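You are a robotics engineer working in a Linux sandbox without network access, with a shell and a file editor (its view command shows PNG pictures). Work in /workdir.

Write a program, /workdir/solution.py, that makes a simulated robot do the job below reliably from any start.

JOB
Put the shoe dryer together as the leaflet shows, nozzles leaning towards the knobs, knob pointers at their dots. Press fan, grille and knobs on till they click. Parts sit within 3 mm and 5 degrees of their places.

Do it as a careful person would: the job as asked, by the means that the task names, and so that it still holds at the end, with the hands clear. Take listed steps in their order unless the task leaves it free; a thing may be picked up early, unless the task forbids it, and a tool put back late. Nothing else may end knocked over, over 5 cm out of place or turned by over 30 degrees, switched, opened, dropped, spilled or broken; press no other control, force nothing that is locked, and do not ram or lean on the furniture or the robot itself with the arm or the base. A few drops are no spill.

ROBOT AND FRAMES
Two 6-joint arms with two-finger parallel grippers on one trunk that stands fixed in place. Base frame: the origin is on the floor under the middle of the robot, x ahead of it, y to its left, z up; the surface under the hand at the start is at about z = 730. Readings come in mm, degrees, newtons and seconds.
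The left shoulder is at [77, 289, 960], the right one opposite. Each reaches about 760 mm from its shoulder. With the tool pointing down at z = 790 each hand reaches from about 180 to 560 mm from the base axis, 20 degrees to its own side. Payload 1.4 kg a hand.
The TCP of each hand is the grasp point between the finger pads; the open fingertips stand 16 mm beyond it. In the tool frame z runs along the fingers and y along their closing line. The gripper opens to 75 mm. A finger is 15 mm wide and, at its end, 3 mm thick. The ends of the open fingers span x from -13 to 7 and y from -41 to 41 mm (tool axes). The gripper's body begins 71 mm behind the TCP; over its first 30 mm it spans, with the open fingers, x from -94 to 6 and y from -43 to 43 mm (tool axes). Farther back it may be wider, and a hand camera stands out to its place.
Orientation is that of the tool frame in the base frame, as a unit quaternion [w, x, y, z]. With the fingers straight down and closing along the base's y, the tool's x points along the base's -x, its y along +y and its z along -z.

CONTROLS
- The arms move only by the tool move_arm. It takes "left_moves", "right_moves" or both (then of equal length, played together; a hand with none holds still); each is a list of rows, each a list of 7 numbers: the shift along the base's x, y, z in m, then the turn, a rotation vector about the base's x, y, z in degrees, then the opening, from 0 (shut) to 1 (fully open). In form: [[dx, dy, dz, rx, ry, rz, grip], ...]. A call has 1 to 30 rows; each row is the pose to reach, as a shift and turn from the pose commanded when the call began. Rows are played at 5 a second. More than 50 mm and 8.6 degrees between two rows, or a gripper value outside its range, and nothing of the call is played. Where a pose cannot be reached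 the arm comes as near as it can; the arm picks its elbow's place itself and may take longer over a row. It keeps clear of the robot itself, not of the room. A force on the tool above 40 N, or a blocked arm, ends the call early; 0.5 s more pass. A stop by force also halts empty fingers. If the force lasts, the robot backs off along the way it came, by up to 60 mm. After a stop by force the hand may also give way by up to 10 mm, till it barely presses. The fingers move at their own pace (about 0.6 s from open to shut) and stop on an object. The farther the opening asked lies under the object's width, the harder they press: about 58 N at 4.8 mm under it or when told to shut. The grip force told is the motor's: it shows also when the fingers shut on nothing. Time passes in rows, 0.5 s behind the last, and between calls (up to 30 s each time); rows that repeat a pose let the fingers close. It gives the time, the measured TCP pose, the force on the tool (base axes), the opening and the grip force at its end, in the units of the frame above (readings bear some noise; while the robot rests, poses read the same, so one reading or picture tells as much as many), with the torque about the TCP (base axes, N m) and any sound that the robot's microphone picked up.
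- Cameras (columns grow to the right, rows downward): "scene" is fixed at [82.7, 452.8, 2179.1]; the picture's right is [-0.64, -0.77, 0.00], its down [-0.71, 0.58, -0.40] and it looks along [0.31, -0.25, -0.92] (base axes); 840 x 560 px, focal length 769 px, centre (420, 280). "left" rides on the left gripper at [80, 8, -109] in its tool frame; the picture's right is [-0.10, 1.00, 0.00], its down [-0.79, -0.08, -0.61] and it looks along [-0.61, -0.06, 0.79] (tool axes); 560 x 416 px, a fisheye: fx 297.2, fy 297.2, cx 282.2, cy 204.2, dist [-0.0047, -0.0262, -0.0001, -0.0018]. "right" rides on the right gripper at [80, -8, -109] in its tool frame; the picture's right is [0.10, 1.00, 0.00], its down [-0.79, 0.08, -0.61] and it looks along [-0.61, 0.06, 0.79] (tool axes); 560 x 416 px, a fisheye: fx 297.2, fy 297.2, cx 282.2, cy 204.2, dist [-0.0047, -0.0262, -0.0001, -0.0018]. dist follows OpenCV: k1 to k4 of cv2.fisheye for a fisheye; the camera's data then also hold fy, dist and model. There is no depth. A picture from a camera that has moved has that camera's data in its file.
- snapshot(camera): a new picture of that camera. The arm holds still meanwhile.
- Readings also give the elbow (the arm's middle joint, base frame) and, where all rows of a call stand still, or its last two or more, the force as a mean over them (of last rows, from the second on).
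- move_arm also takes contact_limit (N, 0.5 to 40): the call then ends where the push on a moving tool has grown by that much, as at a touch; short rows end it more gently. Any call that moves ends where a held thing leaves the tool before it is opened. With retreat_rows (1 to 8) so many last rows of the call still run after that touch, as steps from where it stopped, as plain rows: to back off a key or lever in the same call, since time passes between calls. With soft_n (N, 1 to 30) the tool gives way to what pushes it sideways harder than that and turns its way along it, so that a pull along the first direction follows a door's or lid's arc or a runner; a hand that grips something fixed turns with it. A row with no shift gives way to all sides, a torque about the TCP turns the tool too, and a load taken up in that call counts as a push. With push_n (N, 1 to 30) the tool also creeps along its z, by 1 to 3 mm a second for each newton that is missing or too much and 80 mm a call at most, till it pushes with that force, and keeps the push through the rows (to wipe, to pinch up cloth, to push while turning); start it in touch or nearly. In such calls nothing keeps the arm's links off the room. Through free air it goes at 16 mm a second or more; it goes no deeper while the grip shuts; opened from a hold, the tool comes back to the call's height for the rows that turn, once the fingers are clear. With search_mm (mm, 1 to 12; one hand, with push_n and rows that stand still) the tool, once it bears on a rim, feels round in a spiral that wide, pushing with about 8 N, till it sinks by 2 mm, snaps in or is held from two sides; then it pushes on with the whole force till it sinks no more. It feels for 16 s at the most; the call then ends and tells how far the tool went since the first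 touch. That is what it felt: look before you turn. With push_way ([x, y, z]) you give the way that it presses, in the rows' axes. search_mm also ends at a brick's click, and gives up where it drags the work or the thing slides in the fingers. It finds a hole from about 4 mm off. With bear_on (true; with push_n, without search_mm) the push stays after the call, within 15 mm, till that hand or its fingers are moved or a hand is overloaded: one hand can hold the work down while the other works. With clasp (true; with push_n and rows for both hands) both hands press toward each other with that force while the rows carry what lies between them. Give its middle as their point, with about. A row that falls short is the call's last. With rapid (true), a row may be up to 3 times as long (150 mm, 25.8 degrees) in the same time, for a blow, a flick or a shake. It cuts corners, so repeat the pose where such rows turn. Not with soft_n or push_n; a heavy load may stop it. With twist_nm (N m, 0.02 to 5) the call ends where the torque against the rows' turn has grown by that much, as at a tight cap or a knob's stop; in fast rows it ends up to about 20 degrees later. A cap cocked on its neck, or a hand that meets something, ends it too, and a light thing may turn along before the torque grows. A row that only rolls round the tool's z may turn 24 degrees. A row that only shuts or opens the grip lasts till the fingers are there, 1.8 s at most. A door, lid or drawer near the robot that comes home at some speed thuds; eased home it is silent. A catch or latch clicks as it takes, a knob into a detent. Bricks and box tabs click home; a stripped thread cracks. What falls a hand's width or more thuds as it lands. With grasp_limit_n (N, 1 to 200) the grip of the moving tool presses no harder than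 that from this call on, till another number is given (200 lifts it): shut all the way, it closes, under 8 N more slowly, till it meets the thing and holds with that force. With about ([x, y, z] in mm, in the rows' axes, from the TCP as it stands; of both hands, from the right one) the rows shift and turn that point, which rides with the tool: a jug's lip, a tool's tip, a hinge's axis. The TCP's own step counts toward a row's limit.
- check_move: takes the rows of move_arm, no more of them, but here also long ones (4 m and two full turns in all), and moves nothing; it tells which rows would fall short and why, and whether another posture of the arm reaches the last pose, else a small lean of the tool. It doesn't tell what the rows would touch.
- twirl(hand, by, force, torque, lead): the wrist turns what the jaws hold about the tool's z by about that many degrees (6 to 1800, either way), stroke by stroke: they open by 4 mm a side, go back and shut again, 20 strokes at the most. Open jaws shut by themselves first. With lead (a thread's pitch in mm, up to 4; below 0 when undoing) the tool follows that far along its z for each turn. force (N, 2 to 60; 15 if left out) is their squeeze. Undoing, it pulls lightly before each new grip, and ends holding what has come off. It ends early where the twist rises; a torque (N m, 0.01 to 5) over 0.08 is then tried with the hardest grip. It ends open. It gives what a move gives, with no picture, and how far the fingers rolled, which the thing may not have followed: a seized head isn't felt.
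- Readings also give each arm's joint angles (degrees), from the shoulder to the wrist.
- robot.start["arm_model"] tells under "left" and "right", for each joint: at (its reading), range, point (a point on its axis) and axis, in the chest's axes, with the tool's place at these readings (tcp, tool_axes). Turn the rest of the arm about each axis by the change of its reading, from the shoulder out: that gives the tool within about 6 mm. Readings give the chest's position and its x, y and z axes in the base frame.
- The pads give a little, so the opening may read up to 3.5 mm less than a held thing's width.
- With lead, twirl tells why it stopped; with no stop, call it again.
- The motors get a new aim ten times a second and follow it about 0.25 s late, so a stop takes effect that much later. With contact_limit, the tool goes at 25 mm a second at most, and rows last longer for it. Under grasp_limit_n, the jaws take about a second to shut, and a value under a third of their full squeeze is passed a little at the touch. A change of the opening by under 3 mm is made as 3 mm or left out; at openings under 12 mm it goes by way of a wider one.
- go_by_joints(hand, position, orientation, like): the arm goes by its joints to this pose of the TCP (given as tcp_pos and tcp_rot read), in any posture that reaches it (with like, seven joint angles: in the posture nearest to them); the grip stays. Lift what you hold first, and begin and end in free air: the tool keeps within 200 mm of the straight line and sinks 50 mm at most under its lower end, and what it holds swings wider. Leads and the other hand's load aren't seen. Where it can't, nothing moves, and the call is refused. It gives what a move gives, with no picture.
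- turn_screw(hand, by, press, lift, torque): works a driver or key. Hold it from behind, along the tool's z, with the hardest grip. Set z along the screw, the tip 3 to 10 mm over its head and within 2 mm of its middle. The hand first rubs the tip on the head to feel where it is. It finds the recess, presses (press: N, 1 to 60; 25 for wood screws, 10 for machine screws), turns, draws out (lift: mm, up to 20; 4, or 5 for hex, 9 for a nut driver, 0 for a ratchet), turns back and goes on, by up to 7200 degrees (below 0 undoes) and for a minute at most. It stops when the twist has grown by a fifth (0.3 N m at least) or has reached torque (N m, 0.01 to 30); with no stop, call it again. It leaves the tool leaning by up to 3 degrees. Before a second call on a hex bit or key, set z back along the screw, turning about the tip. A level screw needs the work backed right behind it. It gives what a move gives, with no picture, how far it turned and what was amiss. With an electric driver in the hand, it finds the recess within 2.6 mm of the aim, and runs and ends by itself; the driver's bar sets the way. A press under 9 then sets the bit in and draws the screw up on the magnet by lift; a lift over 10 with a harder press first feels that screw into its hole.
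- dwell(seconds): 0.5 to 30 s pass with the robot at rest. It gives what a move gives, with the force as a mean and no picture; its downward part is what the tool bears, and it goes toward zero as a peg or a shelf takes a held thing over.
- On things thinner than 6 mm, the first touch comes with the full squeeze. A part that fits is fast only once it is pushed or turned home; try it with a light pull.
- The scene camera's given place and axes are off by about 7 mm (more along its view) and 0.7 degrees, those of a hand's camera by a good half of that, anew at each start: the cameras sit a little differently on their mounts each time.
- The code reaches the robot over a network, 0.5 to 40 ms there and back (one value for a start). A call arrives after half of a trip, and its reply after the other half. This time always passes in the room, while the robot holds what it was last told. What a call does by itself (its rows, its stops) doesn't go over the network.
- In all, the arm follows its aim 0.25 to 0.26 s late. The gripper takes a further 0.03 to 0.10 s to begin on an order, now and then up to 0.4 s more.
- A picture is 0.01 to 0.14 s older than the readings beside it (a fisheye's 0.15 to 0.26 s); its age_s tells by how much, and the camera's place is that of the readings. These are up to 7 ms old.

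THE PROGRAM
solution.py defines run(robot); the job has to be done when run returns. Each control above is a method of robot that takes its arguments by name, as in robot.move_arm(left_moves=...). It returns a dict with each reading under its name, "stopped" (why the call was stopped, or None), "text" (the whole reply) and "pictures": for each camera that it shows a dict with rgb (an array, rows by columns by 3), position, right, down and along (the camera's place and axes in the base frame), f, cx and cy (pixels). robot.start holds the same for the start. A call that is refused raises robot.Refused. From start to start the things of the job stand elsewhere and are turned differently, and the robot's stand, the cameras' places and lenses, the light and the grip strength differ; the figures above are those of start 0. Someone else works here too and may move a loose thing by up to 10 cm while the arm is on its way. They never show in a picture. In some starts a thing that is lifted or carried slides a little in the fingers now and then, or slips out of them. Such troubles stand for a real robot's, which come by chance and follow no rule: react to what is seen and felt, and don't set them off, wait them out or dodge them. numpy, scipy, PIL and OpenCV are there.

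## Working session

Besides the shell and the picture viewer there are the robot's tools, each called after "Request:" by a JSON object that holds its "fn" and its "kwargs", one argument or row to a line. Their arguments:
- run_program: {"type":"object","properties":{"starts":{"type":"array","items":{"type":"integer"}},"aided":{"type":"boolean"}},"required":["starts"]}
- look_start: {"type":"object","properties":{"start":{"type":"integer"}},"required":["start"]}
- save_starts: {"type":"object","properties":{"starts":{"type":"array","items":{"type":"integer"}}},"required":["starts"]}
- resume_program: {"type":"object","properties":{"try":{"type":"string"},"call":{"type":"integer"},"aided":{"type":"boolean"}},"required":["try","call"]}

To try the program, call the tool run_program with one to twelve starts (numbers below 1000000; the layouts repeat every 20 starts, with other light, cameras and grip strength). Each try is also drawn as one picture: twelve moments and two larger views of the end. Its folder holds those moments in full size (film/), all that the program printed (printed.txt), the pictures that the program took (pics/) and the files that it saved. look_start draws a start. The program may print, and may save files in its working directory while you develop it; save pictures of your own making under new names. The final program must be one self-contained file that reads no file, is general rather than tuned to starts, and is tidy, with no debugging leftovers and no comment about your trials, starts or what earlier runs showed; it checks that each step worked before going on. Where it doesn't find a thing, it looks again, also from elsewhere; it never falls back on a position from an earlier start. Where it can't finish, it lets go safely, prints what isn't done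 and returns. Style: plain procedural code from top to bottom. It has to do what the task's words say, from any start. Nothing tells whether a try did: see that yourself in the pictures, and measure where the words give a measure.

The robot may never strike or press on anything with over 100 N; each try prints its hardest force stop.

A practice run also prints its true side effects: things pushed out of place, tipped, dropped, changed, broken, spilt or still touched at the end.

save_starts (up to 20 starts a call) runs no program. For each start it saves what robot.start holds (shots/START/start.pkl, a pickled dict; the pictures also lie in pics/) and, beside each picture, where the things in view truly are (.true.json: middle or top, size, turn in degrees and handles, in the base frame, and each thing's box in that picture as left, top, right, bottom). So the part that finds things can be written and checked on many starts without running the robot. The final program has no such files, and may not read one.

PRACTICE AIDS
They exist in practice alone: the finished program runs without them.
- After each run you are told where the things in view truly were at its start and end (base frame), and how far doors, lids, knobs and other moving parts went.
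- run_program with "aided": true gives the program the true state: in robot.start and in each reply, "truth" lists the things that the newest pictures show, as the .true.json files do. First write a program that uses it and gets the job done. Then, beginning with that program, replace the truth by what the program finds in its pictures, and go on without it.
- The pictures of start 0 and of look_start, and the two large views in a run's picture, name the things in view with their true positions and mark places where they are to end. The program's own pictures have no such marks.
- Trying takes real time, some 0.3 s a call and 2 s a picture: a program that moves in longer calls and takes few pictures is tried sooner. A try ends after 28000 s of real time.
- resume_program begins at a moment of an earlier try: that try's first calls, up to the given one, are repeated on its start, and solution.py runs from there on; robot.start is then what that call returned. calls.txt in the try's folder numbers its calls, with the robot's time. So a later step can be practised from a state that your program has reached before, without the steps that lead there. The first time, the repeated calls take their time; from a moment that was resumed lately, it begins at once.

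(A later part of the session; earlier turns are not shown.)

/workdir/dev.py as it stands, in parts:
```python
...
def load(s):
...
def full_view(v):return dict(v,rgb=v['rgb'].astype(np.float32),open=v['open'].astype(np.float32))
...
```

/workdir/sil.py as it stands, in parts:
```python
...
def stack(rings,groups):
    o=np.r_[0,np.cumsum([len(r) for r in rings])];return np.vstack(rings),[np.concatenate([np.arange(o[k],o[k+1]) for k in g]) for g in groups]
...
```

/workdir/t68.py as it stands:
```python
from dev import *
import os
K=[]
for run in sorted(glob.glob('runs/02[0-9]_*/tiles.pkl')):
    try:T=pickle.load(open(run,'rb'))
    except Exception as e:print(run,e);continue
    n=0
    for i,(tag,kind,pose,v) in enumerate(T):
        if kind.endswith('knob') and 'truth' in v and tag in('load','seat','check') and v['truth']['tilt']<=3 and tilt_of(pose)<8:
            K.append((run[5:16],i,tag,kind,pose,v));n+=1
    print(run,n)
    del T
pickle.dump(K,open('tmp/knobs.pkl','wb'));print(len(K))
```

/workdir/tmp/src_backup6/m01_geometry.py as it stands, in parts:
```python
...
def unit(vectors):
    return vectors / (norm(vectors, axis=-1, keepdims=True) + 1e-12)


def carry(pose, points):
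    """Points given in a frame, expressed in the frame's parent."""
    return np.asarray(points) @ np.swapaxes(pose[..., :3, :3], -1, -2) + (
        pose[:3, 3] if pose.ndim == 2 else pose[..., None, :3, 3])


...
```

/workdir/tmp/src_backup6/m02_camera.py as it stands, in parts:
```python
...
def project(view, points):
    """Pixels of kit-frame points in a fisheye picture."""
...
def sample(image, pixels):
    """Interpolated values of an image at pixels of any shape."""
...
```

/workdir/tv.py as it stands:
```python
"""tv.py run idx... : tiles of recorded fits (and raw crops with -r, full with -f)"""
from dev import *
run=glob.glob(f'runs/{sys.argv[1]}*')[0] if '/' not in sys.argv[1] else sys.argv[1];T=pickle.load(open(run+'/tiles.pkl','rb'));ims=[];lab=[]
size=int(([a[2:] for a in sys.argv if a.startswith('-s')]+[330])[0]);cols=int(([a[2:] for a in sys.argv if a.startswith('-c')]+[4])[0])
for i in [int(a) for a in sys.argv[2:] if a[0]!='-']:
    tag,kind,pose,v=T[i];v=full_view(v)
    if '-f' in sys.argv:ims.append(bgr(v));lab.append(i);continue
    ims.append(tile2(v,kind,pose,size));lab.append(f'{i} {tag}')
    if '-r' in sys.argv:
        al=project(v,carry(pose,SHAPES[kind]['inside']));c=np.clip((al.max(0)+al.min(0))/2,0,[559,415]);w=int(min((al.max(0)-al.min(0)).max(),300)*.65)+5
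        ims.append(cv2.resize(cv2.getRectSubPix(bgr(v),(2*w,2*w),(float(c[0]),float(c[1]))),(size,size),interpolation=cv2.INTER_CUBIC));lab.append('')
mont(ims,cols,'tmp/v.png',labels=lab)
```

```bash
cd /workdir; cat src/m06_travel.py
```

```text
# ---------------------------------------------------------------- keeping clear and getting about

HAND_SPHERES = np.array([[x, y, -70, 16] for x in (-81, -56, -31, -7) for y in (-31, -10, 10, 31)]
                        + [[-44, 0, -105, 34], [-44, 0, -135, 36], [-44, 0, -168, 55]]
                        + [[82, y, -121, 21.5] for y in (-8, 8)] + [[x, 0, -122, 15] for x in (-5, 15, 35, 55)], float)
WRIST_SPHERES = np.array([[-42, 0, 0, 42], [-72, 0, 0, 42]], float)
FOREARM_SPHERES = np.array([[0, 0, -back, 50] for back in range(0, 201, 50)] + [[0, 0, -FOREARM, 65]])
LIFTS = (0, 8, 18, 32)
IN_REACH = solid(15, 0, 15 - TABLE_FRONT, 480, -999, 999)
AIM = unit(np.array([-0.3, 0, 0.95]))


def gripper_spheres(opening):
    """Rows of (x, y, z, radius) that cover the gripper in its tool frame."""
    rows = []
    for z in (14.5, 9, 3, -4, -12, -21, -32, -45, -58):
        front, back, inner, outer = (np.interp(-z, -FINGER_Z, sizes)
                                     for sizes in (FINGER_FRONT, FINGER_BACK, FINGER_INNER, FINGER_OUTER))
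        radius = (outer - inner) / 2
        for x in np.linspace(back + radius, front - radius, int((front - back) / (5 + radius)) + 2):
            rows += [[x, side * (opening / 2 + inner + radius), z, radius] for side in (1, -1)]
    return np.vstack([rows, HAND_SPHERES])


def sphere_clearance(poses, spheres, solids, enough=40):
    """Least room between the spheres, carried by each pose, and the solids."""
    middle = (spheres[:, :3].max(0) + spheres[:, :3].min(0)) / 2
    span = np.max(norm(spheres[:, :3] - middle, axis=1) + spheres[:, 3])
    centres, hubs = carry(poses, spheres[:, :3]), carry(poses, [middle])[:, 0]
    room = np.full(len(poses), float(enough))
    for body in solids:
        near = np.flatnonzero(distance_to(body, hubs) - span < np.maximum(room, 0) - 1e9 * (room < -8))
        if len(near):
            room[near] = np.minimum(room[near], np.min(distance_to(body, centres[near]) - spheres[:, 3], 1))
    return room


def arm_clearance(arm, joints, spheres, solids, enough=40):
    """Least room of the gripper's spheres, the wrist and the forearm, for each set of joint readings."""
    elbow, wrist, hand, tool = (arm['root'] @ link for link in links(arm['side'], joints + arm['offsets']))
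    bodies = ((tool, spheres, solids), (hand, WRIST_SPHERES, solids), (wrist, FOREARM_SPHERES, solids),
              (inv(elbow) @ tool, spheres, [solid(0, 0, 46, 46, -330, 0, 46)]))
    return np.min([sphere_clearance(*body, enough) for body in bodies], 0)


def robot_shelf(arm):
    columns = [solid(COLUMN[X], side * COLUMN[Y], 60, 60, 860, 1010, 60) for side in (1, -1)]
    return moved(arm['stand'], [solid(0, 0, 178, 448, 783, 870)] + columns)


def parking(arm):
    return np.array([62.0 * arm['side'], -20, 120, 65, 0, 0])


def loose_solids(world, without=()):
    """Solids of the leaflet and of the parts whose places are known."""
    solids = list(world['leaflet'])
    for part in world['parts']:
        if not any(part is other for other in without):
            solids += moved(part['pose'], SHAPES[part['kind']]['solids'])
    return solids


def parked_solids(arm):
    _, wrist, hand, tool = (arm['root'] @ link for link in links(arm['side'], parking(arm) + arm['offsets']))
    return (moved(wrist, [solid(0, 0, 55, 55, -300, 50)]) + moved(hand, [solid(-57, 0, 57, 42, -42, 42)])
            + moved(tool, [solid(8, 0, 108, 55, -220, 20)]))


def obstacles(world, arm, without=()):
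    others = [body for other in world['arms'] if other is not arm for body in parked_solids(other)]
    return GROUND + FIXTURES + WALLS + CLOTH + robot_shelf(arm) + others + world['unseen'] + loose_solids(world, without)


def load_spheres(arm):
    """The gripper's spheres as it is now, with those of the part it holds."""
    spheres = gripper_spheres(arm['width'])
    if arm['held'] is None:
        return spheres
    load = SHAPES[arm['held']['kind']]['spheres']
    return np.vstack([spheres, np.column_stack([carry(arm['in hand'], load[:, :3]), load[:, 3]])])


def level_routes(arm, start, goal):
    """Routes on which the tool keeps to a level and to a straight line, as far as the joints allow."""
    shares = np.linspace(0, 1, 5)
    tools = tool_pose(arm, start + np.outer(shares, goal - start))
    line, routes = np.linspace(tools[0, :3, 3], tools[-1, :3, 3], len(shares)), []
    for level in range(60, 261, 40):
        tools[:, :3, 3] = np.maximum(line, [-999, -999, level])
        routes.append([start, *joints_for(arm, tools[joint_room(arm, tools) > 2]), goal])
    return routes


def drop_risk(arm, route):
    """How long a route takes, weighted by how easily a part that slips out on it would bounce out of reach."""
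    path = np.vstack([route[:1]] + [np.linspace(a, b, 7)[1:] for a, b in zip(route, route[1:])])
    points = tool_pose(arm, path)[:, :3, 3]
    times = np.maximum(np.abs(np.diff(path, axis=0)).max(1) / 9, norm(np.diff(points, axis=0), axis=1) / 42)
    heights = np.maximum(points[1:, Z], 60) - TABLE
    return times @ ((heights / 350) ** 2 + np.exp(np.minimum(distance_to(IN_REACH, points[1:]) / (20 + 0.45 * heights), 0.5)))


def lowered(arm, route, is_free, random):
    """The route, bent bit by bit towards the least risk for a carried part."""
    route = route[:1] + [point for a, b in zip(route, route[1:]) if np.any(a != b)
                         for point in np.linspace(a, b, int(np.abs(b - a).max() / 20) + 2)[1:]]
    for _ in range(60 * (len(route) - 2)):
        k = random.integers(1, len(route) - 1)
        joints = route[k] + random.random() * ((route[k - 1] + route[k + 1]) / 2 - route[k]) + random.normal(0, 2, 6)
        tool = shift(*random.normal([0, 0, -12], 16)) @ tool_pose(arm, joints)
        way = [route[k - 1], joints_for(arm, tool), route[k + 1]]
        if (joint_room(arm, tool) > 3 and drop_risk(arm, way) < drop_risk(arm, route[k - 1:k + 2]) - 0.01
                and is_free(*way[:2], 8) and is_free(*way[1:], 8)):
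            route[k] = way[1]
    return route


def travel(world, arm, goal, margin=14):
    """Take the arm to the goal joint readings along a free way. True if it got there."""
    solids, spheres, start = obstacles(world, arm, [arm['held']]), load_spheres(arm), arm['joints']
    ends = tool_pose(arm, np.array([start, goal]))[:, :3, 3]
    at_ends = arm_clearance(arm, np.array([start, goal]), spheres, solids)
    known = {}

    def is_free(a, b, more=0):
        key = a.tobytes(), b.tobytes(), more
        if key not in known:
            path = np.linspace(a, b, int(np.abs(b - a) @ [1, 1, 0.8, 0.5, 0.4, 0.3] / 1.2) + 2)
            away = norm(tool_pose(arm, path)[:, None, :3, 3] - ends, axis=2)
            needed = np.minimum(margin + more, np.min(at_ends - 1.5 + (0.12 + more / 100) * away, 1))
            known[key] = np.all(arm_clearance(arm, path, spheres, solids) > needed)
        return known[key]

    raised = [[end - [0, lift, 0, 0, 0, 0] for lift in LIFTS] for end in (start, goal)]
    routes = sorted(([start, a, b, goal] for a in raised[0] for b in raised[1]), key=lambda r: -r[1][1] - r[2][1])
    for wide in np.repeat([8, 16, 30], 40):
        a, b = (np.clip(end + world['random'].normal([0, -wide, 0, 0, 0, 0], wide), JOINT_LOW + 3, JOINT_HIGH - 3)
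                for end in (start, goal))
        routes.append([start, a, b, goal])
    if arm['held'] is not None:
        routes = sorted(routes + level_routes(arm, start, goal), key=lambda route: drop_risk(arm, route))
    for route in routes:
        if is_free(*route[-2:]) and all(is_free(a, b) for a, b in zip(route, route[1:])):
            if arm['held'] is None:
                return follow(world, arm, route[1:])
            risk, top = drop_risk(arm, route), tool_pose(arm, np.array(route))[:, Z, 3].max()  # DBG
            route = lowered(arm, route, is_free, world['random'])
            note('route', None, len(route), None, risk, drop_risk(arm, route), top, tool_pose(arm, np.array(route))[:, Z, 3].max(), ends[0], ends[1])  # DBG
            return follow(world, arm, route[1:], pace=0.8)
    return False


def park(world, arm):
    """Get an arm out of the way, beside its shoulder."""
    return np.abs(arm['joints'] - parking(arm)).max() < 3 or travel(world, arm, parking(arm))


def use_arm(world, arm):
    for other in world['arms']:
        if other is not arm:
            park(world, other)


def viewpoints(world, arm, targets, distances, count):
    """Random free postures from which the arm's camera is aimed at one of the targets."""
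    random = world['random']
    aimed = rot(Y, np.degrees(np.arctan2(-AIM[X], AIM[Z]))) @ shift(*-arm['mount'][:3, 3])
    poses = (shift(*targets[random.integers(len(targets), size=count)].T) @ rot(Z, random.uniform(0, 360, count))
             @ rot(Y, 180 - 58 * np.sqrt(random.random(count))) @ rot(Z, random.uniform(0, 360, count))
             @ shift(z=-random.uniform(*distances, count)) @ aimed)
    joints = joints_for(arm, poses[joint_room(arm, poses) > 8])
    joints = joints[(np.abs(joints[:, 0] - 10 * arm['side']) < 65) & (np.abs(joints[:, 4]) < 60)]
    return joints[arm_clearance(arm, joints, load_spheres(arm), obstacles(world, arm)) > 20]


def choose_views(world, arms, points, distances, count, earlier=(), without=()):
    """Postures (arm, joints) that together show the points from near and from many sides."""
    choices = [(arm, joints) for arm in arms for joints in viewpoints(world, arm, points, distances, 2500)[:250]]
    if not choices:
        return []
    screens = FIXTURES + robot_shelf(arms[0]) + loose_solids(world, without)
    cameras = np.array([tool_pose(arm, joints) @ arm['mount'] for arm, joints in choices] + list(earlier))
    local = carry(inv(cameras), points)
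    across, down = (np.degrees(np.arctan2(local[..., k], np.hypot(local[..., 1 - k], local[..., Z]))) for k in (X, Y))
    seen = (local[..., Z] > 0) & (np.hypot(across, 1.2 * down) < 47) & (down > -35) & (down < 0.6 * np.abs(across) - 9)
    for k, camera in enumerate(cameras):
        seen[k, seen[k]] = ~hidden(camera[:3, 3], points[seen[k]], screens)
    rays = cameras[:, None, :3, 3] - points
    worth = seen * np.minimum(distances[0] / norm(rays, axis=2), 1) * np.minimum(unit(rays)[..., Z] / 0.7, 1)
    novelty, need = np.full(seen.shape, 45.0), np.ones(len(points))
    picked = list(range(len(choices), len(cameras)))
    for turn in range(len(earlier) + count):
        if turn == len(picked):
            gain = (worth * novelty * need).sum(1)[:len(choices)]
            effort = [np.abs(joints - arm['joints']).max() for arm, joints in choices]
            picked.append(int(np.argmax(gain / (1 + np.array(effort) / 900))))
        k = picked[turn]
        novelty = np.where(seen[k], np.minimum(novelty, angle_between(rays, rays[k])), novelty)
        need *= 1 - 0.5 * worth[k]
    return [choices[k] for k in dict.fromkeys(picked[len(earlier):])]


def in_short_order(choices):
    """The postures arm by arm, each followed by its nearest."""
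    ordered, waiting = [], list(choices)
    while waiting:
        arm, joints = ordered[-1] if ordered else (waiting[0][0], waiting[0][0]['joints'])
        costs = [np.abs(j - joints).max() if a is arm else 999 + np.abs(j - a['joints']).max() for a, j in waiting]
        ordered.append(waiting.pop(int(np.argmin(costs))))
    return ordered


def look(world, arm):
    view = take_view(world, arm)
    if arm['held'] is not None:
        arm['held']['pose'] = tool_pose(arm, arm['joints']) @ arm['in hand']
    view['anchored'] = anchor(arm, view, (4, 2.5, 1.5), robot_shelf(arm) + loose_solids(world))
    view['arm'] = arm
    arm['drift'] = view['pose'] @ inv(tool_pose(arm, view['joints']) @ arm['mount'])
    if 'tint' in arm:
        fallen = any(is_over_base(part) and abs(part['pose'][Z, Z]) < 0.7 for part in world['parts'] if part is not arm['held'])
        label_hues(view, arm['tint'], world['leaflet'], fallen)
    return view


def look_from(world, choices):
    views = []
    for arm, joints in in_short_order(choices):
        use_arm(world, arm)
        if travel(world, arm, joints):
            views.append(look(world, arm))
    return views


def find_kit(world, arm):
    """Calibrate an arm against the base from a ring of postures above it. True if the base was found."""
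    use_arm(world, arm)
    for x, y in ((0, 0), (0, 130), (0, -130), (110, 0), (-110, 0)):
        pose = shift(x - 70, y, 175) @ rot(Y, -15) @ DOWN
        if joint_room(arm, pose) > 5 and follow(world, arm, [joints_for(arm, pose)]):
            view = take_view(world, arm)
            view['pose'], quality = find_base(view)
            if quality > 0.45 and anchor(arm, view, (8, 5, 3, 2, 1.5), []):
                break
    else:
        return False
    points = np.array([[x, y, 0.0] for x in (-60, 0, 60) for y in (-100, 0, 100)])
    views = [view]
    for _, joints in in_short_order(choose_views(world, [arm], points, (230, 300), 6, [view['pose']])):
        if travel(world, arm, joints, margin=30):
            view = take_view(world, arm)
            pose, quality = find_base(view)
            view['pose'] = pose if quality > 0.45 else view['pose']
            anchor(arm, view, (8, 5, 3, 2, 1.5), [])
            views.append(view)
    find_fingers(arm, views)
    return len(arm['sightings']) >= 4
```

```bash
cd /workdir; sed -n '129,183p' runs/029_start60/notes.txt | grep -v "^route\|^base" | cut -c1-150; python3 tv.py runs/029_start60 $(sed -n '129,170p' runs/029_start60/notes.txt | grep -o "#[0-9]*$" | tr -d '#' | head -12) -r -s300 -c6
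```

```text
MOVE heat knob left [-159.4 102.0 -49.8] 1.00 to [-57.0 32.0 0.5] 1.00 skew 0.00 slant 10.00 1 403 506.96
check heat knob [0.2 -0.1 -0.1 -0.2 -0.2 -0.5] 0.54 0.75 ERR[0.4 -0.1 -0.6] tilt 1/0 #40
shut heat knob 23.80 24.52 [-0.1 -0.0 -0.0] [-0.1 0.2 -0.0]
load heat knob [-0.9 0.4 -0.3 -0.0 -0.0 0.0] 0.41 0.52  True ERR[0.6 -0.2 -0.9] tilt 1/1 #41
load heat knob [-0.2 -0.2 -0.2 0.0 -0.0 0.0] 0.27 0.39  True ERR[0.2 -0.4 0.5] tilt 1/1 #42
NO ROOM heat knob [3.3 -3.7 -23.5 -1.0 -0.2 176.9] [-60.6 -60.5]
NOT PUT heat knob 
load heat knob [0.1 -0.1 0.1 -0.0 -0.0 0.0] 0.24 0.38  True ERR[-0.2 -0.8 -0.6] tilt 0/1 #43
load heat knob [0.0 0.0 0.1 -0.0 -0.0 0.0] 0.34 0.48  True ERR[0.8 -0.6 -0.3] tilt 1/1 #44
NO ROOM heat knob [6.1 -2.6 -21.0 -1.6 -0.1 -171.9] [-30.6 -30.6]
NOT PUT heat knob 
load heat knob [-0.0 -0.0 0.1 -0.0 -0.0 0.0] 0.34 0.49  True ERR[1.0 -0.2 -1.0] tilt 0/1 #45
load heat knob [-0.2 0.1 -0.1 -0.0 -0.0 0.0] 0.27 0.38  True ERR[-0.0 -0.3 -0.5] tilt 1/2 #46
load heat knob [-0.1 -0.1 -0.0 -0.0 -0.0 0.0] 0.27 0.39  True ERR[0.5 -0.5 0.4] tilt 0/1 #47
NO ROOM heat knob [5.3 -1.7 -1.6 0.2 -0.2 -139.4] [-17.7 -17.7]
NOT PUT heat knob 
load heat knob [0.1 0.1 0.1 -0.0 -0.0 0.0] 0.27 0.41  True ERR[-0.5 -0.1 -1.0] tilt 1/0 #48
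load heat knob [0.0 0.0 0.1 -0.0 -0.0 0.0] 0.42 0.57  True ERR[0.7 0.2 -0.0] tilt 1/1 #49
NO ROOM heat knob [0.3 5.5 -29.5 0.7 0.9 -167.7] [44.1 44.1]
NOT PUT heat knob 
load heat knob [-0.1 -0.0 0.0 -0.0 -0.0 0.0] 0.45 0.58  True ERR[0.2 0.3 -0.3] tilt 0/1 #50
load heat knob [0.0 -0.1 0.1 -0.0 -0.0 0.0] 0.46 0.61  True ERR[-0.1 -0.1 -0.7] tilt 0/1 #51
load heat knob [-0.2 -0.0 0.0 -0.0 0.0 0.0] 0.40 0.55  True ERR[0.6 -0.4 0.2] tilt 0/1 #52
closer heat knob [1.8 0.0 -0.6 -0.6 -0.7 -0.8] 1.08 3 ERR[-0.3 0.1 -0.7] tilt 0/0 #53
plan heat knob 3.63 [3.6]
MOVE heat knob left [-57.9 179.6 -50.0] 1.00 to [-57.0 32.0 0.5] 1.00 skew 0.00 slant 10.00 1 471 621.42
check heat knob [-0.1 0.1 -0.0 0.0 0.1 0.8] 0.57 0.76 ERR[-0.4 0.1 -0.7] tilt 0/0 #54
shut heat knob 24.20 24.49 [-0.1 -0.8 -0.2] [-0.8 0.1 0.8]
load heat knob [-1.0 0.2 -0.5 -0.0 0.0 0.0] 0.30 0.38  True ERR[0.0 0.6 -0.0] tilt 0/0 #55
load heat knob [0.1 0.2 0.2 -0.0 -0.0 0.0] 0.34 0.49  True ERR[0.5 0.0 -0.2] tilt 1/1 #56
load heat knob [-0.2 0.1 0.1 -0.0 0.0 0.0] 0.40 0.55  True ERR[0.6 -0.1 0.8] tilt 0/1 #57
landed heat knob [-0.4 1.3 0.2 0.1 0.3 0.0] [-1.7 0.5 3.1]
loaded heat knob [-1.4 -0.6 0.7 -0.1 0.3 -0.2]
  stroke 2 0.28 [-2.1 -2.8 -0.0 0.5 -0.1] [-2.3 3.2 3.4] 1.20 [0.0 0.0]
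  stroke 3 -0.04 [-2.5 3.1 0.1 0.2 0.0] [1.8 -2.4 3.3] 1.17 [0.7 -0.0]
  stroke 4 8.55 [1.6 -1.3 0.1 0.7 -0.1] [-3.3 1.3 1.8] 1.14 [0.8 -0.3]
load heat knob [-0.1 -0.0 0.2 -0.0 0.0 0.0] 0.44 0.59  True ERR[-0.0 0.2 0.9] tilt 1/1 #58
pointer heat knob 0.12 True
  press 8 [0.6 -1.5 0.9 -0.8 -0.3 -0.1] [3.8 -3.3 9.9] []
  press 11 [0.7 -0.0 -0.4 -0.4 -0.1 0.0] [-1.8 1.6 10.1] []
  press 14 [-0.8 -0.6 -0.7 -0.2 0.1 -0.1] [-2.2 0.9 13.3] []
  press 17 [-0.5 -0.5 -1.9 -0.4 0.0 0.0] [1.7 -1.8 15.7] ['snap']
seat heat knob [0.0 0.2 -0.9 -0.1 -0.1 -0.0] 0.41 0.61 rivals [6.5 6.6 3.4] ERR[0.0 0.2 -0.6] tilt 0/0 #59
seat heat knob [-0.1 -0.0 -1.1 0.1 -0.1 -0.0] 0.55 0.89 rivals [] ERR[-0.1 -0.1 -0.8] tilt 0/0 #60
plan timer knob 2.22 [2.2]
```

View /workdir/tmp/v.png

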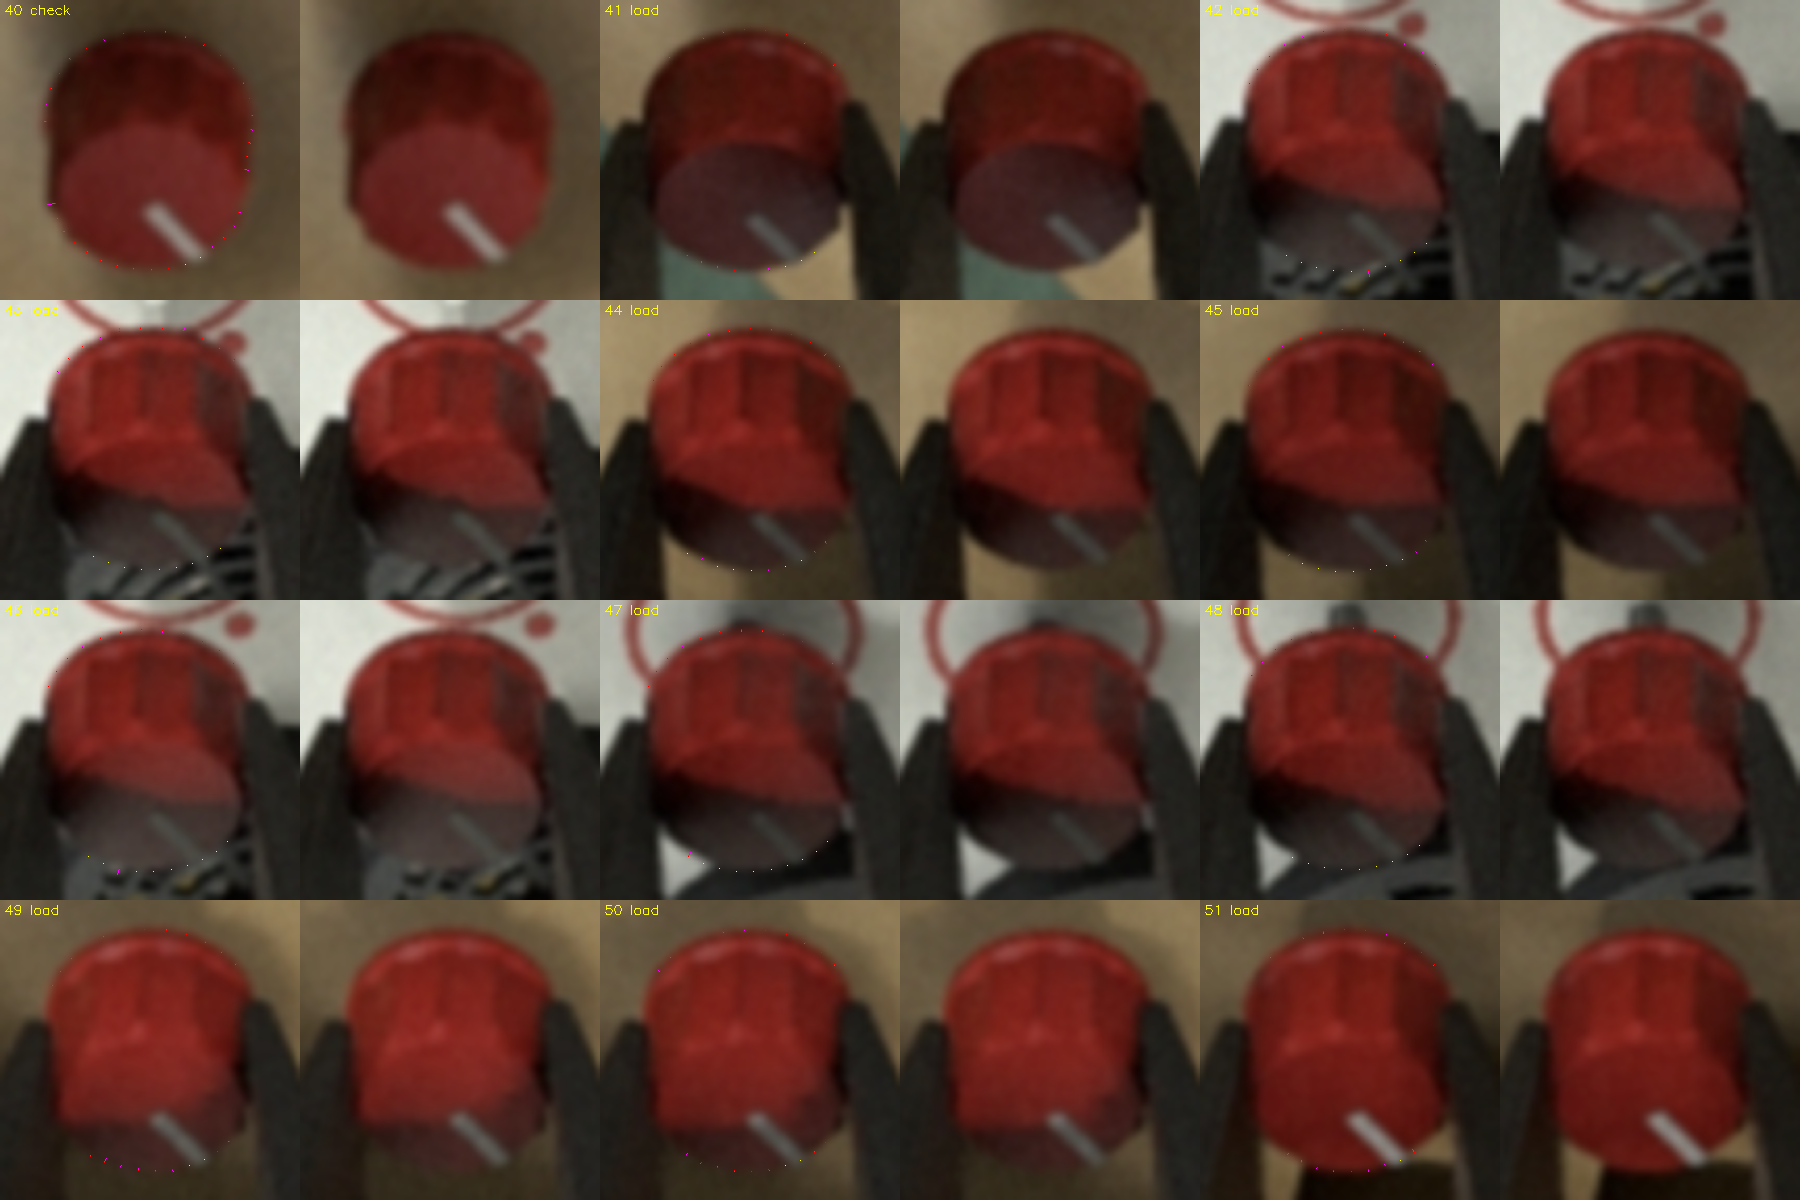

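```bash
cd /workdir; sed -i "s/02\[0-9\]_/02[5-9]_/" t68.py; python3 t68.py | tail -1; cat > t72.py <<'E'
from dev import *
K=pickle.load(open('tmp/knobs.pkl','rb'))
def yaw(p):return np.degrees(np.arctan2(p[1,0],p[0,0]))
w=lambda a:(a+180)%360-180
def shows_of(view,kind,pose,floor):
    angles, along, across = np.arange(-180, 180, 1.0), np.arange(2.0, 9.5), np.arange(-3.5, 3.6, 0.25)
    strip = np.stack(np.broadcast_arrays(along[:, None], across, KNOB_OUTLINE[1][1]), -1).reshape(-1, 3)
    points = carry(pose @ rot(Z, angles), strip).reshape(len(angles), len(along), len(across), 3)
    pixels = project(view, points)
    white = uniform_filter1d(np.log(sample(view['rgb'].min(2), pixels) + 8), 7, axis=2)
    own = sample(np.float32(view['hues'] == SHAPES[kind]['hue']) + np.float32(view['hues'] == UNSURE) / 2, pixels)
    flanked = np.maximum((own[..., :-18] * own[..., 18:]).mean(1, keepdims=True) ** 0.25,floor)
    bar = (white[..., 9:-9] - (white[..., :-18] + white[..., 18:]) / 2) * flanked
    return angles,np.minimum(bar, 1.3 * np.median(bar, 1, keepdims=True)).mean(1).max(1)
for floor in(0,.4,.7,1):
    R=[]
    for run,i,tag,kind,pose,v in K:
        v=full_view(v)
        if unit(carry(inv(pose),v['pose'][:3,3])-[0,0,17.6])[Z]<.3:continue
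        a,s=shows_of(v,kind,pose,floor);d=np.abs(w(a+yaw(pose)-v['truth']['yaw']-90))
        R.append((s[d<15].max(),s[d>40].max(),run,i,np.percentile(s,75)))
    A=np.array([r[:2] for r in R]);print(floor,len(R),'true',np.percentile(A[:,0],[0,2,5,10,25,50,90]),'false',np.percentile(A[:,1],[50,90,98,100]),'wrong',[(r[2][4:],r[3],round(float(r[0]),2),round(float(r[1]),2)) for r in R if r[0]<1.3*r[1]])
E
python3 t72.py
```

```text
237
0 237 true [0.   0.   0.27 0.45 0.67 0.8  1.24] false [0.03 0.12 0.31 0.35] wrong [('start10', 33, 0.0, 0.03), ('start54', 33, 0.0, 0.0), ('start59', 39, 0.0, 0.01), ('start60', 42, 0.01, 0.11), ('start60', 43, 0.0, 0.12), ('start60', 46, 0.0, 0.05), ('start60', 47, 0.0, 0.1), ('start60', 48, 0.0, 0.17)]
0.4 237 true [0.   0.1  0.27 0.45 0.67 0.8  1.24] false [0.03 0.12 0.31 0.35] wrong [('start48', 33, 0.0, 0.01), ('start60', 42, 0.11, 0.11), ('start60', 43, 0.13, 0.12), ('start60', 47, 0.1, 0.1), ('start60', 48, 0.12, 0.17)]
0.7 237 true [0.   0.17 0.29 0.45 0.67 0.8  1.24] false [0.03 0.12 0.31 0.35] wrong [('start48', 33, 0.0, 0.02), ('start60', 48, 0.22, 0.17)]
1 237 true [0.01 0.24 0.38 0.47 0.67 0.8  1.24] false [0.03 0.13 0.31 0.35] wrong [('start48', 33, 0.01, 0.03)]
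```

```bash
cd /workdir; cp -r src tmp/src_backup7; grep -n "'home'\|'part'\]\|'part' " src/*.py | grep -v "move\['part'\]"; grep -n "pointer seen" src/*.py; cat ed.py
```

```text
src/m11_job.py:8:    return [part for part in world['parts'] if 'home' not in part and kind in (None, part['kind'])]
src/m11_job.py:39:                part['home'] = goal['part'] = move['to']
src/m11_job.py:123:        empty = [goal for goal in places if 'part' not in goal]
src/m11_job.py:142:    return all('part' in goal for goal in places)
src/m07_seeing.py:217:    return {'kind': kind, 'pose': pose, 'information': information, 'fit': fit, 'quality': quality, 'pointer seen': False}
src/m07_seeing.py:301:        small = abs(turn) < 6 and part.get('pointer seen')
src/m07_seeing.py:302:        part['pose'], part['pointer seen'] = part['pose'] @ rot(Z, trust * turn if small else turn), True
src/m10_handling.py:200:        note('pointer', None, arm['held']['kind'], None, error, arm['held']['pointer seen'])  # DBG
src/m10_handling.py:201:        if arm['held']['pointer seen'] and abs(error) < 1.2:
"""dev: small replace helper"""
import glob
def rep(mod,old,new):
    f=glob.glob(f'/workdir/src/{mod}*.py')[0];s=open(f).read()
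    assert s.count(old)==1,(mod,s.count(old),old[:60])
    open(f,'w').write(s.replace(old,new))
def func(mod,name,new):
    f=glob.glob(f'/workdir/src/{mod}*.py')[0];s=open(f).read()
    a=s.index(f'\ndef {name}(')+1;lines=s[a:].split('\n');n=1
    while n<len(lines) and (not lines[n] or lines[n][0] in ' )'):n+=1
    while not lines[n-1].strip():n-=1
    b=a+len('\n'.join(lines[:n]))
    s=s[:a]+new.strip('\n')+s[b:] if new.strip() else s[:a]+s[b:].lstrip('\n')
    open(f,'w').write(s)
```

```bash
cd /workdir; ls; wc -l src/*.py
```

```text
__pycache__
ba.py
ba1.py
ba2.py
build.py
cal6.py
dev.py
dyn1.py
e1.py
e2.py
e3.py
ed.py
exp_peck.py
exp_search.py
exp_wall.py
full_run.py
geo1.py
kin1.py
kin2.py
kin3.py
lib0.py
mont.py
pics
rec.py
replay.py
runs
shape1.py
shape2.py
shape3.py
shots
sil.py
sm.py
solution.py
src
start0
stub.py
survey_run.py
t1.py
t10.py
t11.py
t12.py
t13.py
t14.py
t15.py
t16.py
t17.py
t18.py
t19.py
t2.py
t20.py
t21.py
t22.py
t23.py
t24.py
t25.py
t26.py
t27.py
t28.py
t29.py
t3.py
t30.py
t31.py
t32.py
t33.py
t34.py
t35.py
t36.py
t37.py
t38.py
t39.py
t4.py
t40.py
t41.py
t42.py
t43.py
t44.py
t45.py
t46.py
t47.py
t48.py
t49.py
t5.py
t50.py
t51.py
t52.py
t53.py
t54.py
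t55.py
t56.py
t57.py
t58.py
t59.py
t6.py
t60.py
t61.py
t62.py
t63.py
t64.py
t65.py
t66.py
t67.py
t68.py
t69.py
t7.py
t70.py
t71.py
t72.py
t8.py
t9.py
tmp
tv.py
    99 src/m01_geometry.py
   101 src/m02_camera.py
   113 src/m03_kit.py
   261 src/m04_arm.py
   120 src/m05_shapes.py
   260 src/m06_travel.py
   400 src/m07_seeing.py
   399 src/m08_planning.py
   272 src/m09_finding.py
   264 src/m10_handling.py
   161 src/m11_job.py
  2450 total
```

```bash
cd /workdir; cat src/m11_job.py
```

```text
# ---------------------------------------------------------------- the job

EASY = 3.5
TIME_ALLOWED = 6000


def spare_parts(world, kind=None):
    return [part for part in world['parts'] if 'home' not in part and kind in (None, part['kind'])]


def first_of(moves):
    return next((move for move in moves if move is not None), None)


def carry_out(world, move):
    """Slide a part, or take it and put it down again: at its goal or, where that fails, at a spare place.

    After any trouble, the base is looked at too.
    """
    if 'step' in move:
        return slide(world, move)
    note('MOVE', None, move['part']['kind'], None, move['arm']['name'], middle_of(move['part']), move['part']['pose'][Z, Z], 'to', move['to']['pose'][:3, 3], move['to']['pose'][Z, Z], 'skew', move['skew'], 'slant', move['slant'], len(move['chain']), len(getattr(world['robot'], 'log', [])), time.time() - world['t0'])  # DBG
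    if not (take(world, move) and deliver(world, move)):
        check_base(world)


def deliver(world, move):
    """Put the held part down, by another move if this one fails, and see how it lies. True if all went as planned."""
    arm, part, goal = move['arm'], move['part'], move['goal']
    for attempt in range(4):
        if put(world, move):
            views = [look(world, arm)]
            if not move['last']:
                part['detours'] = part.get('detours', 0) + 1
                find_again(world, part, views)
                return attempt == 0
            seated = check_seat(world, part, move['to'], views)
            if seated or goal['clicks']:
                part['home'] = goal['part'] = move['to']
            return seated and attempt == 0
        note('NOT PUT', None, part['kind'], None)  # DBG
        if not still_held(world, arm):
            return False
        if move['last']:
            goal.setdefault('missed by ' + arm['name'], []).append(move['last grasp'])
        aside = not check_load(world, arm) or world['time'] > TIME_ALLOWED
        move = plan_moves(world, part, goal, True, aside)[1] or move
    put_back(world, arm, move)
    return False


def put_back(world, arm, move):
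    """Lower the held part onto a free spot of the board, as it is held, and let it go there."""
    part = arm['held']
    solids = obstacles(world, arm, [part])
    spots = [place(shift(*spot['pose'][:2, 3]) @ rot(Z, yaw) @ set_down(part['kind'], frame(part['pose'][:3, :3], 0)))
             for spot in spare_places('grille', solids, world['random']) for yaw in range(-90, 91, 30)]
    tools = np.array([spot['pose'] for spot in spots]) @ inv(arm['in hand'])
    room = np.minimum(joint_room(arm, tools), joint_room(arm, shift(z=LIFT) @ tools))
    room[room > 0] = np.minimum(room[room > 0], arm_clearance(arm, joints_for(arm, tools[room > 0]), load_spheres(arm), solids) + 9)
    if not any(put(world, dict(move, to=spots[k])) for k in np.argsort(-room)[:4] if still_held(world, arm)):
        let_go(world, arm, move)
    find_again(world, part)


def next_move(world, kind, places):
    """The first move towards the first of the places, with the parts shared out among them in the easiest way."""
    parts = spare_parts(world, kind)
    plans = [[plan_moves(world, part, goal, False) for part in parts] for goal in places[:len(parts)]]
    chosen = linear_sum_assignment([[min(cost, 2 * EASY) for cost, _ in row] for row in plans])[1][0]
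    cost, move = plans[0][chosen]
    for part in parts[chosen:] + parts[:chosen]:
        if cost < EASY or (move is not None and part is not parts[chosen]):
            break
        cost, move = min([(cost, move), plan_moves(world, part, places[0], True)], key=lambda plan: plan[0])
    note('plan', None, kind, None, cost, [c for c, _ in plans[0]])  # DBG
    return move


def clearing_move(world, kind, goal):
    """A move that gets another part out of the way of one of this kind; None if there is none."""
    goals = {kind: places[-1] for kind, places in world['steps']}
    for part in spare_parts(world, kind):
        near = sorted(spare_parts(world), key=lambda other: norm(middle_of(other) - middle_of(part)))[1:4]
        near = [other for other in near if norm(middle_of(other) - middle_of(part)) < 160]
        keep_free = [solid(*middle_of(part)[:2], 130, 130, TABLE, 0, 130)]
        for without in [[other] for other in near] + [near] * (len(near) > 1):
            if plan_moves(world, part, goal, True, without=without)[1] is not None:
                for other in without:
                    move = plan_moves(world, other, goals[other['kind']], True, True, keep_free)[1]
                    if move is not None:
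                        return move
    return None


def early_move(world, part, goal, built, gone):
    """A move for a part that would be hard to take once these solids are built and those parts gone; else None."""
    if cost_to_take(world, part, part['pose'], SKEWS[:1], built, gone) < 1.5:
        return None
    now, later = cost_to_take(world, part, part['pose'], SKEWS), cost_to_take(world, part, part['pose'], SKEWS, built, gone)
    move = plan_moves(world, part, goal, True, True, built)[1] if later > now + 0.7 else None
    return safer(world, move) or (plan_slide(world, part, goal) if later == np.inf else None)


def fetch_early(world, steps):
    """Move to spare places those parts that the growing dryer would bar the way to."""
    built, gone = [], []
    for kind, places in steps:
        built += [body for goal in places[:-1] for body in moved(goal['pose'], SHAPES[kind]['solids'])]
        for _ in range(3 * len(places)):
            move = first_of(early_move(world, part, places[-1], built, gone) for part in spare_parts(world, kind))
            if move is None or world['time'] > TIME_ALLOWED:
                break
            note('early', None, kind, None, middle_of(move['part']))  # DBG
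            carry_out(world, move)
        built += moved(places[-1]['pose'], SHAPES[kind]['solids'])
        gone += spare_parts(world, kind)


def fill_places(world, kind, places):
    """Fit parts of a kind into the places, one after the other. True if all are filled."""
    for _ in range(10 * len(places)):
        empty = [goal for goal in places if 'part' not in goal]
        if not empty or world['time'] > TIME_ALLOWED:
            break
        if not spare_parts(world, kind):
            look_for_missing(world)
        if not spare_parts(world, kind):
            break
        move = (safer(world, next_move(world, kind, empty))
                or first_of(plan_slide(world, part, empty[0]) for part in spare_parts(world, kind))
                or clearing_move(world, kind, empty[0]))
        if move is None:
            note('NO PLAN', None, kind, None)  # DBG
            for part in spare_parts(world, kind):
                find_again(world, part)
            if 'looked again' in empty[0]:
                break
            empty[0]['looked again'] = True
        else:
            carry_out(world, move)
    return all('part' in goal for goal in places)


def assemble(world):
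    """Go through the leaflet's steps; gives the kinds of parts that are not fitted."""
    steps = world['steps']
    for k, (kind, places) in enumerate(steps):
        if k == 0 or kind == 'long duct':
            fetch_early(world, steps[k:])
        if not fill_places(world, kind, places):
            return [kind for kind, _ in steps[k:]]
    return []


def run(robot):
    world = new_world(robot)
    left_out = assemble(world) if survey(world) else list(SHAPES)
    for arm in world['arms']:
        park(world, arm)
    print('Not fitted: ' + ', '.join(left_out) if left_out else 'The shoe dryer is put together.')
```

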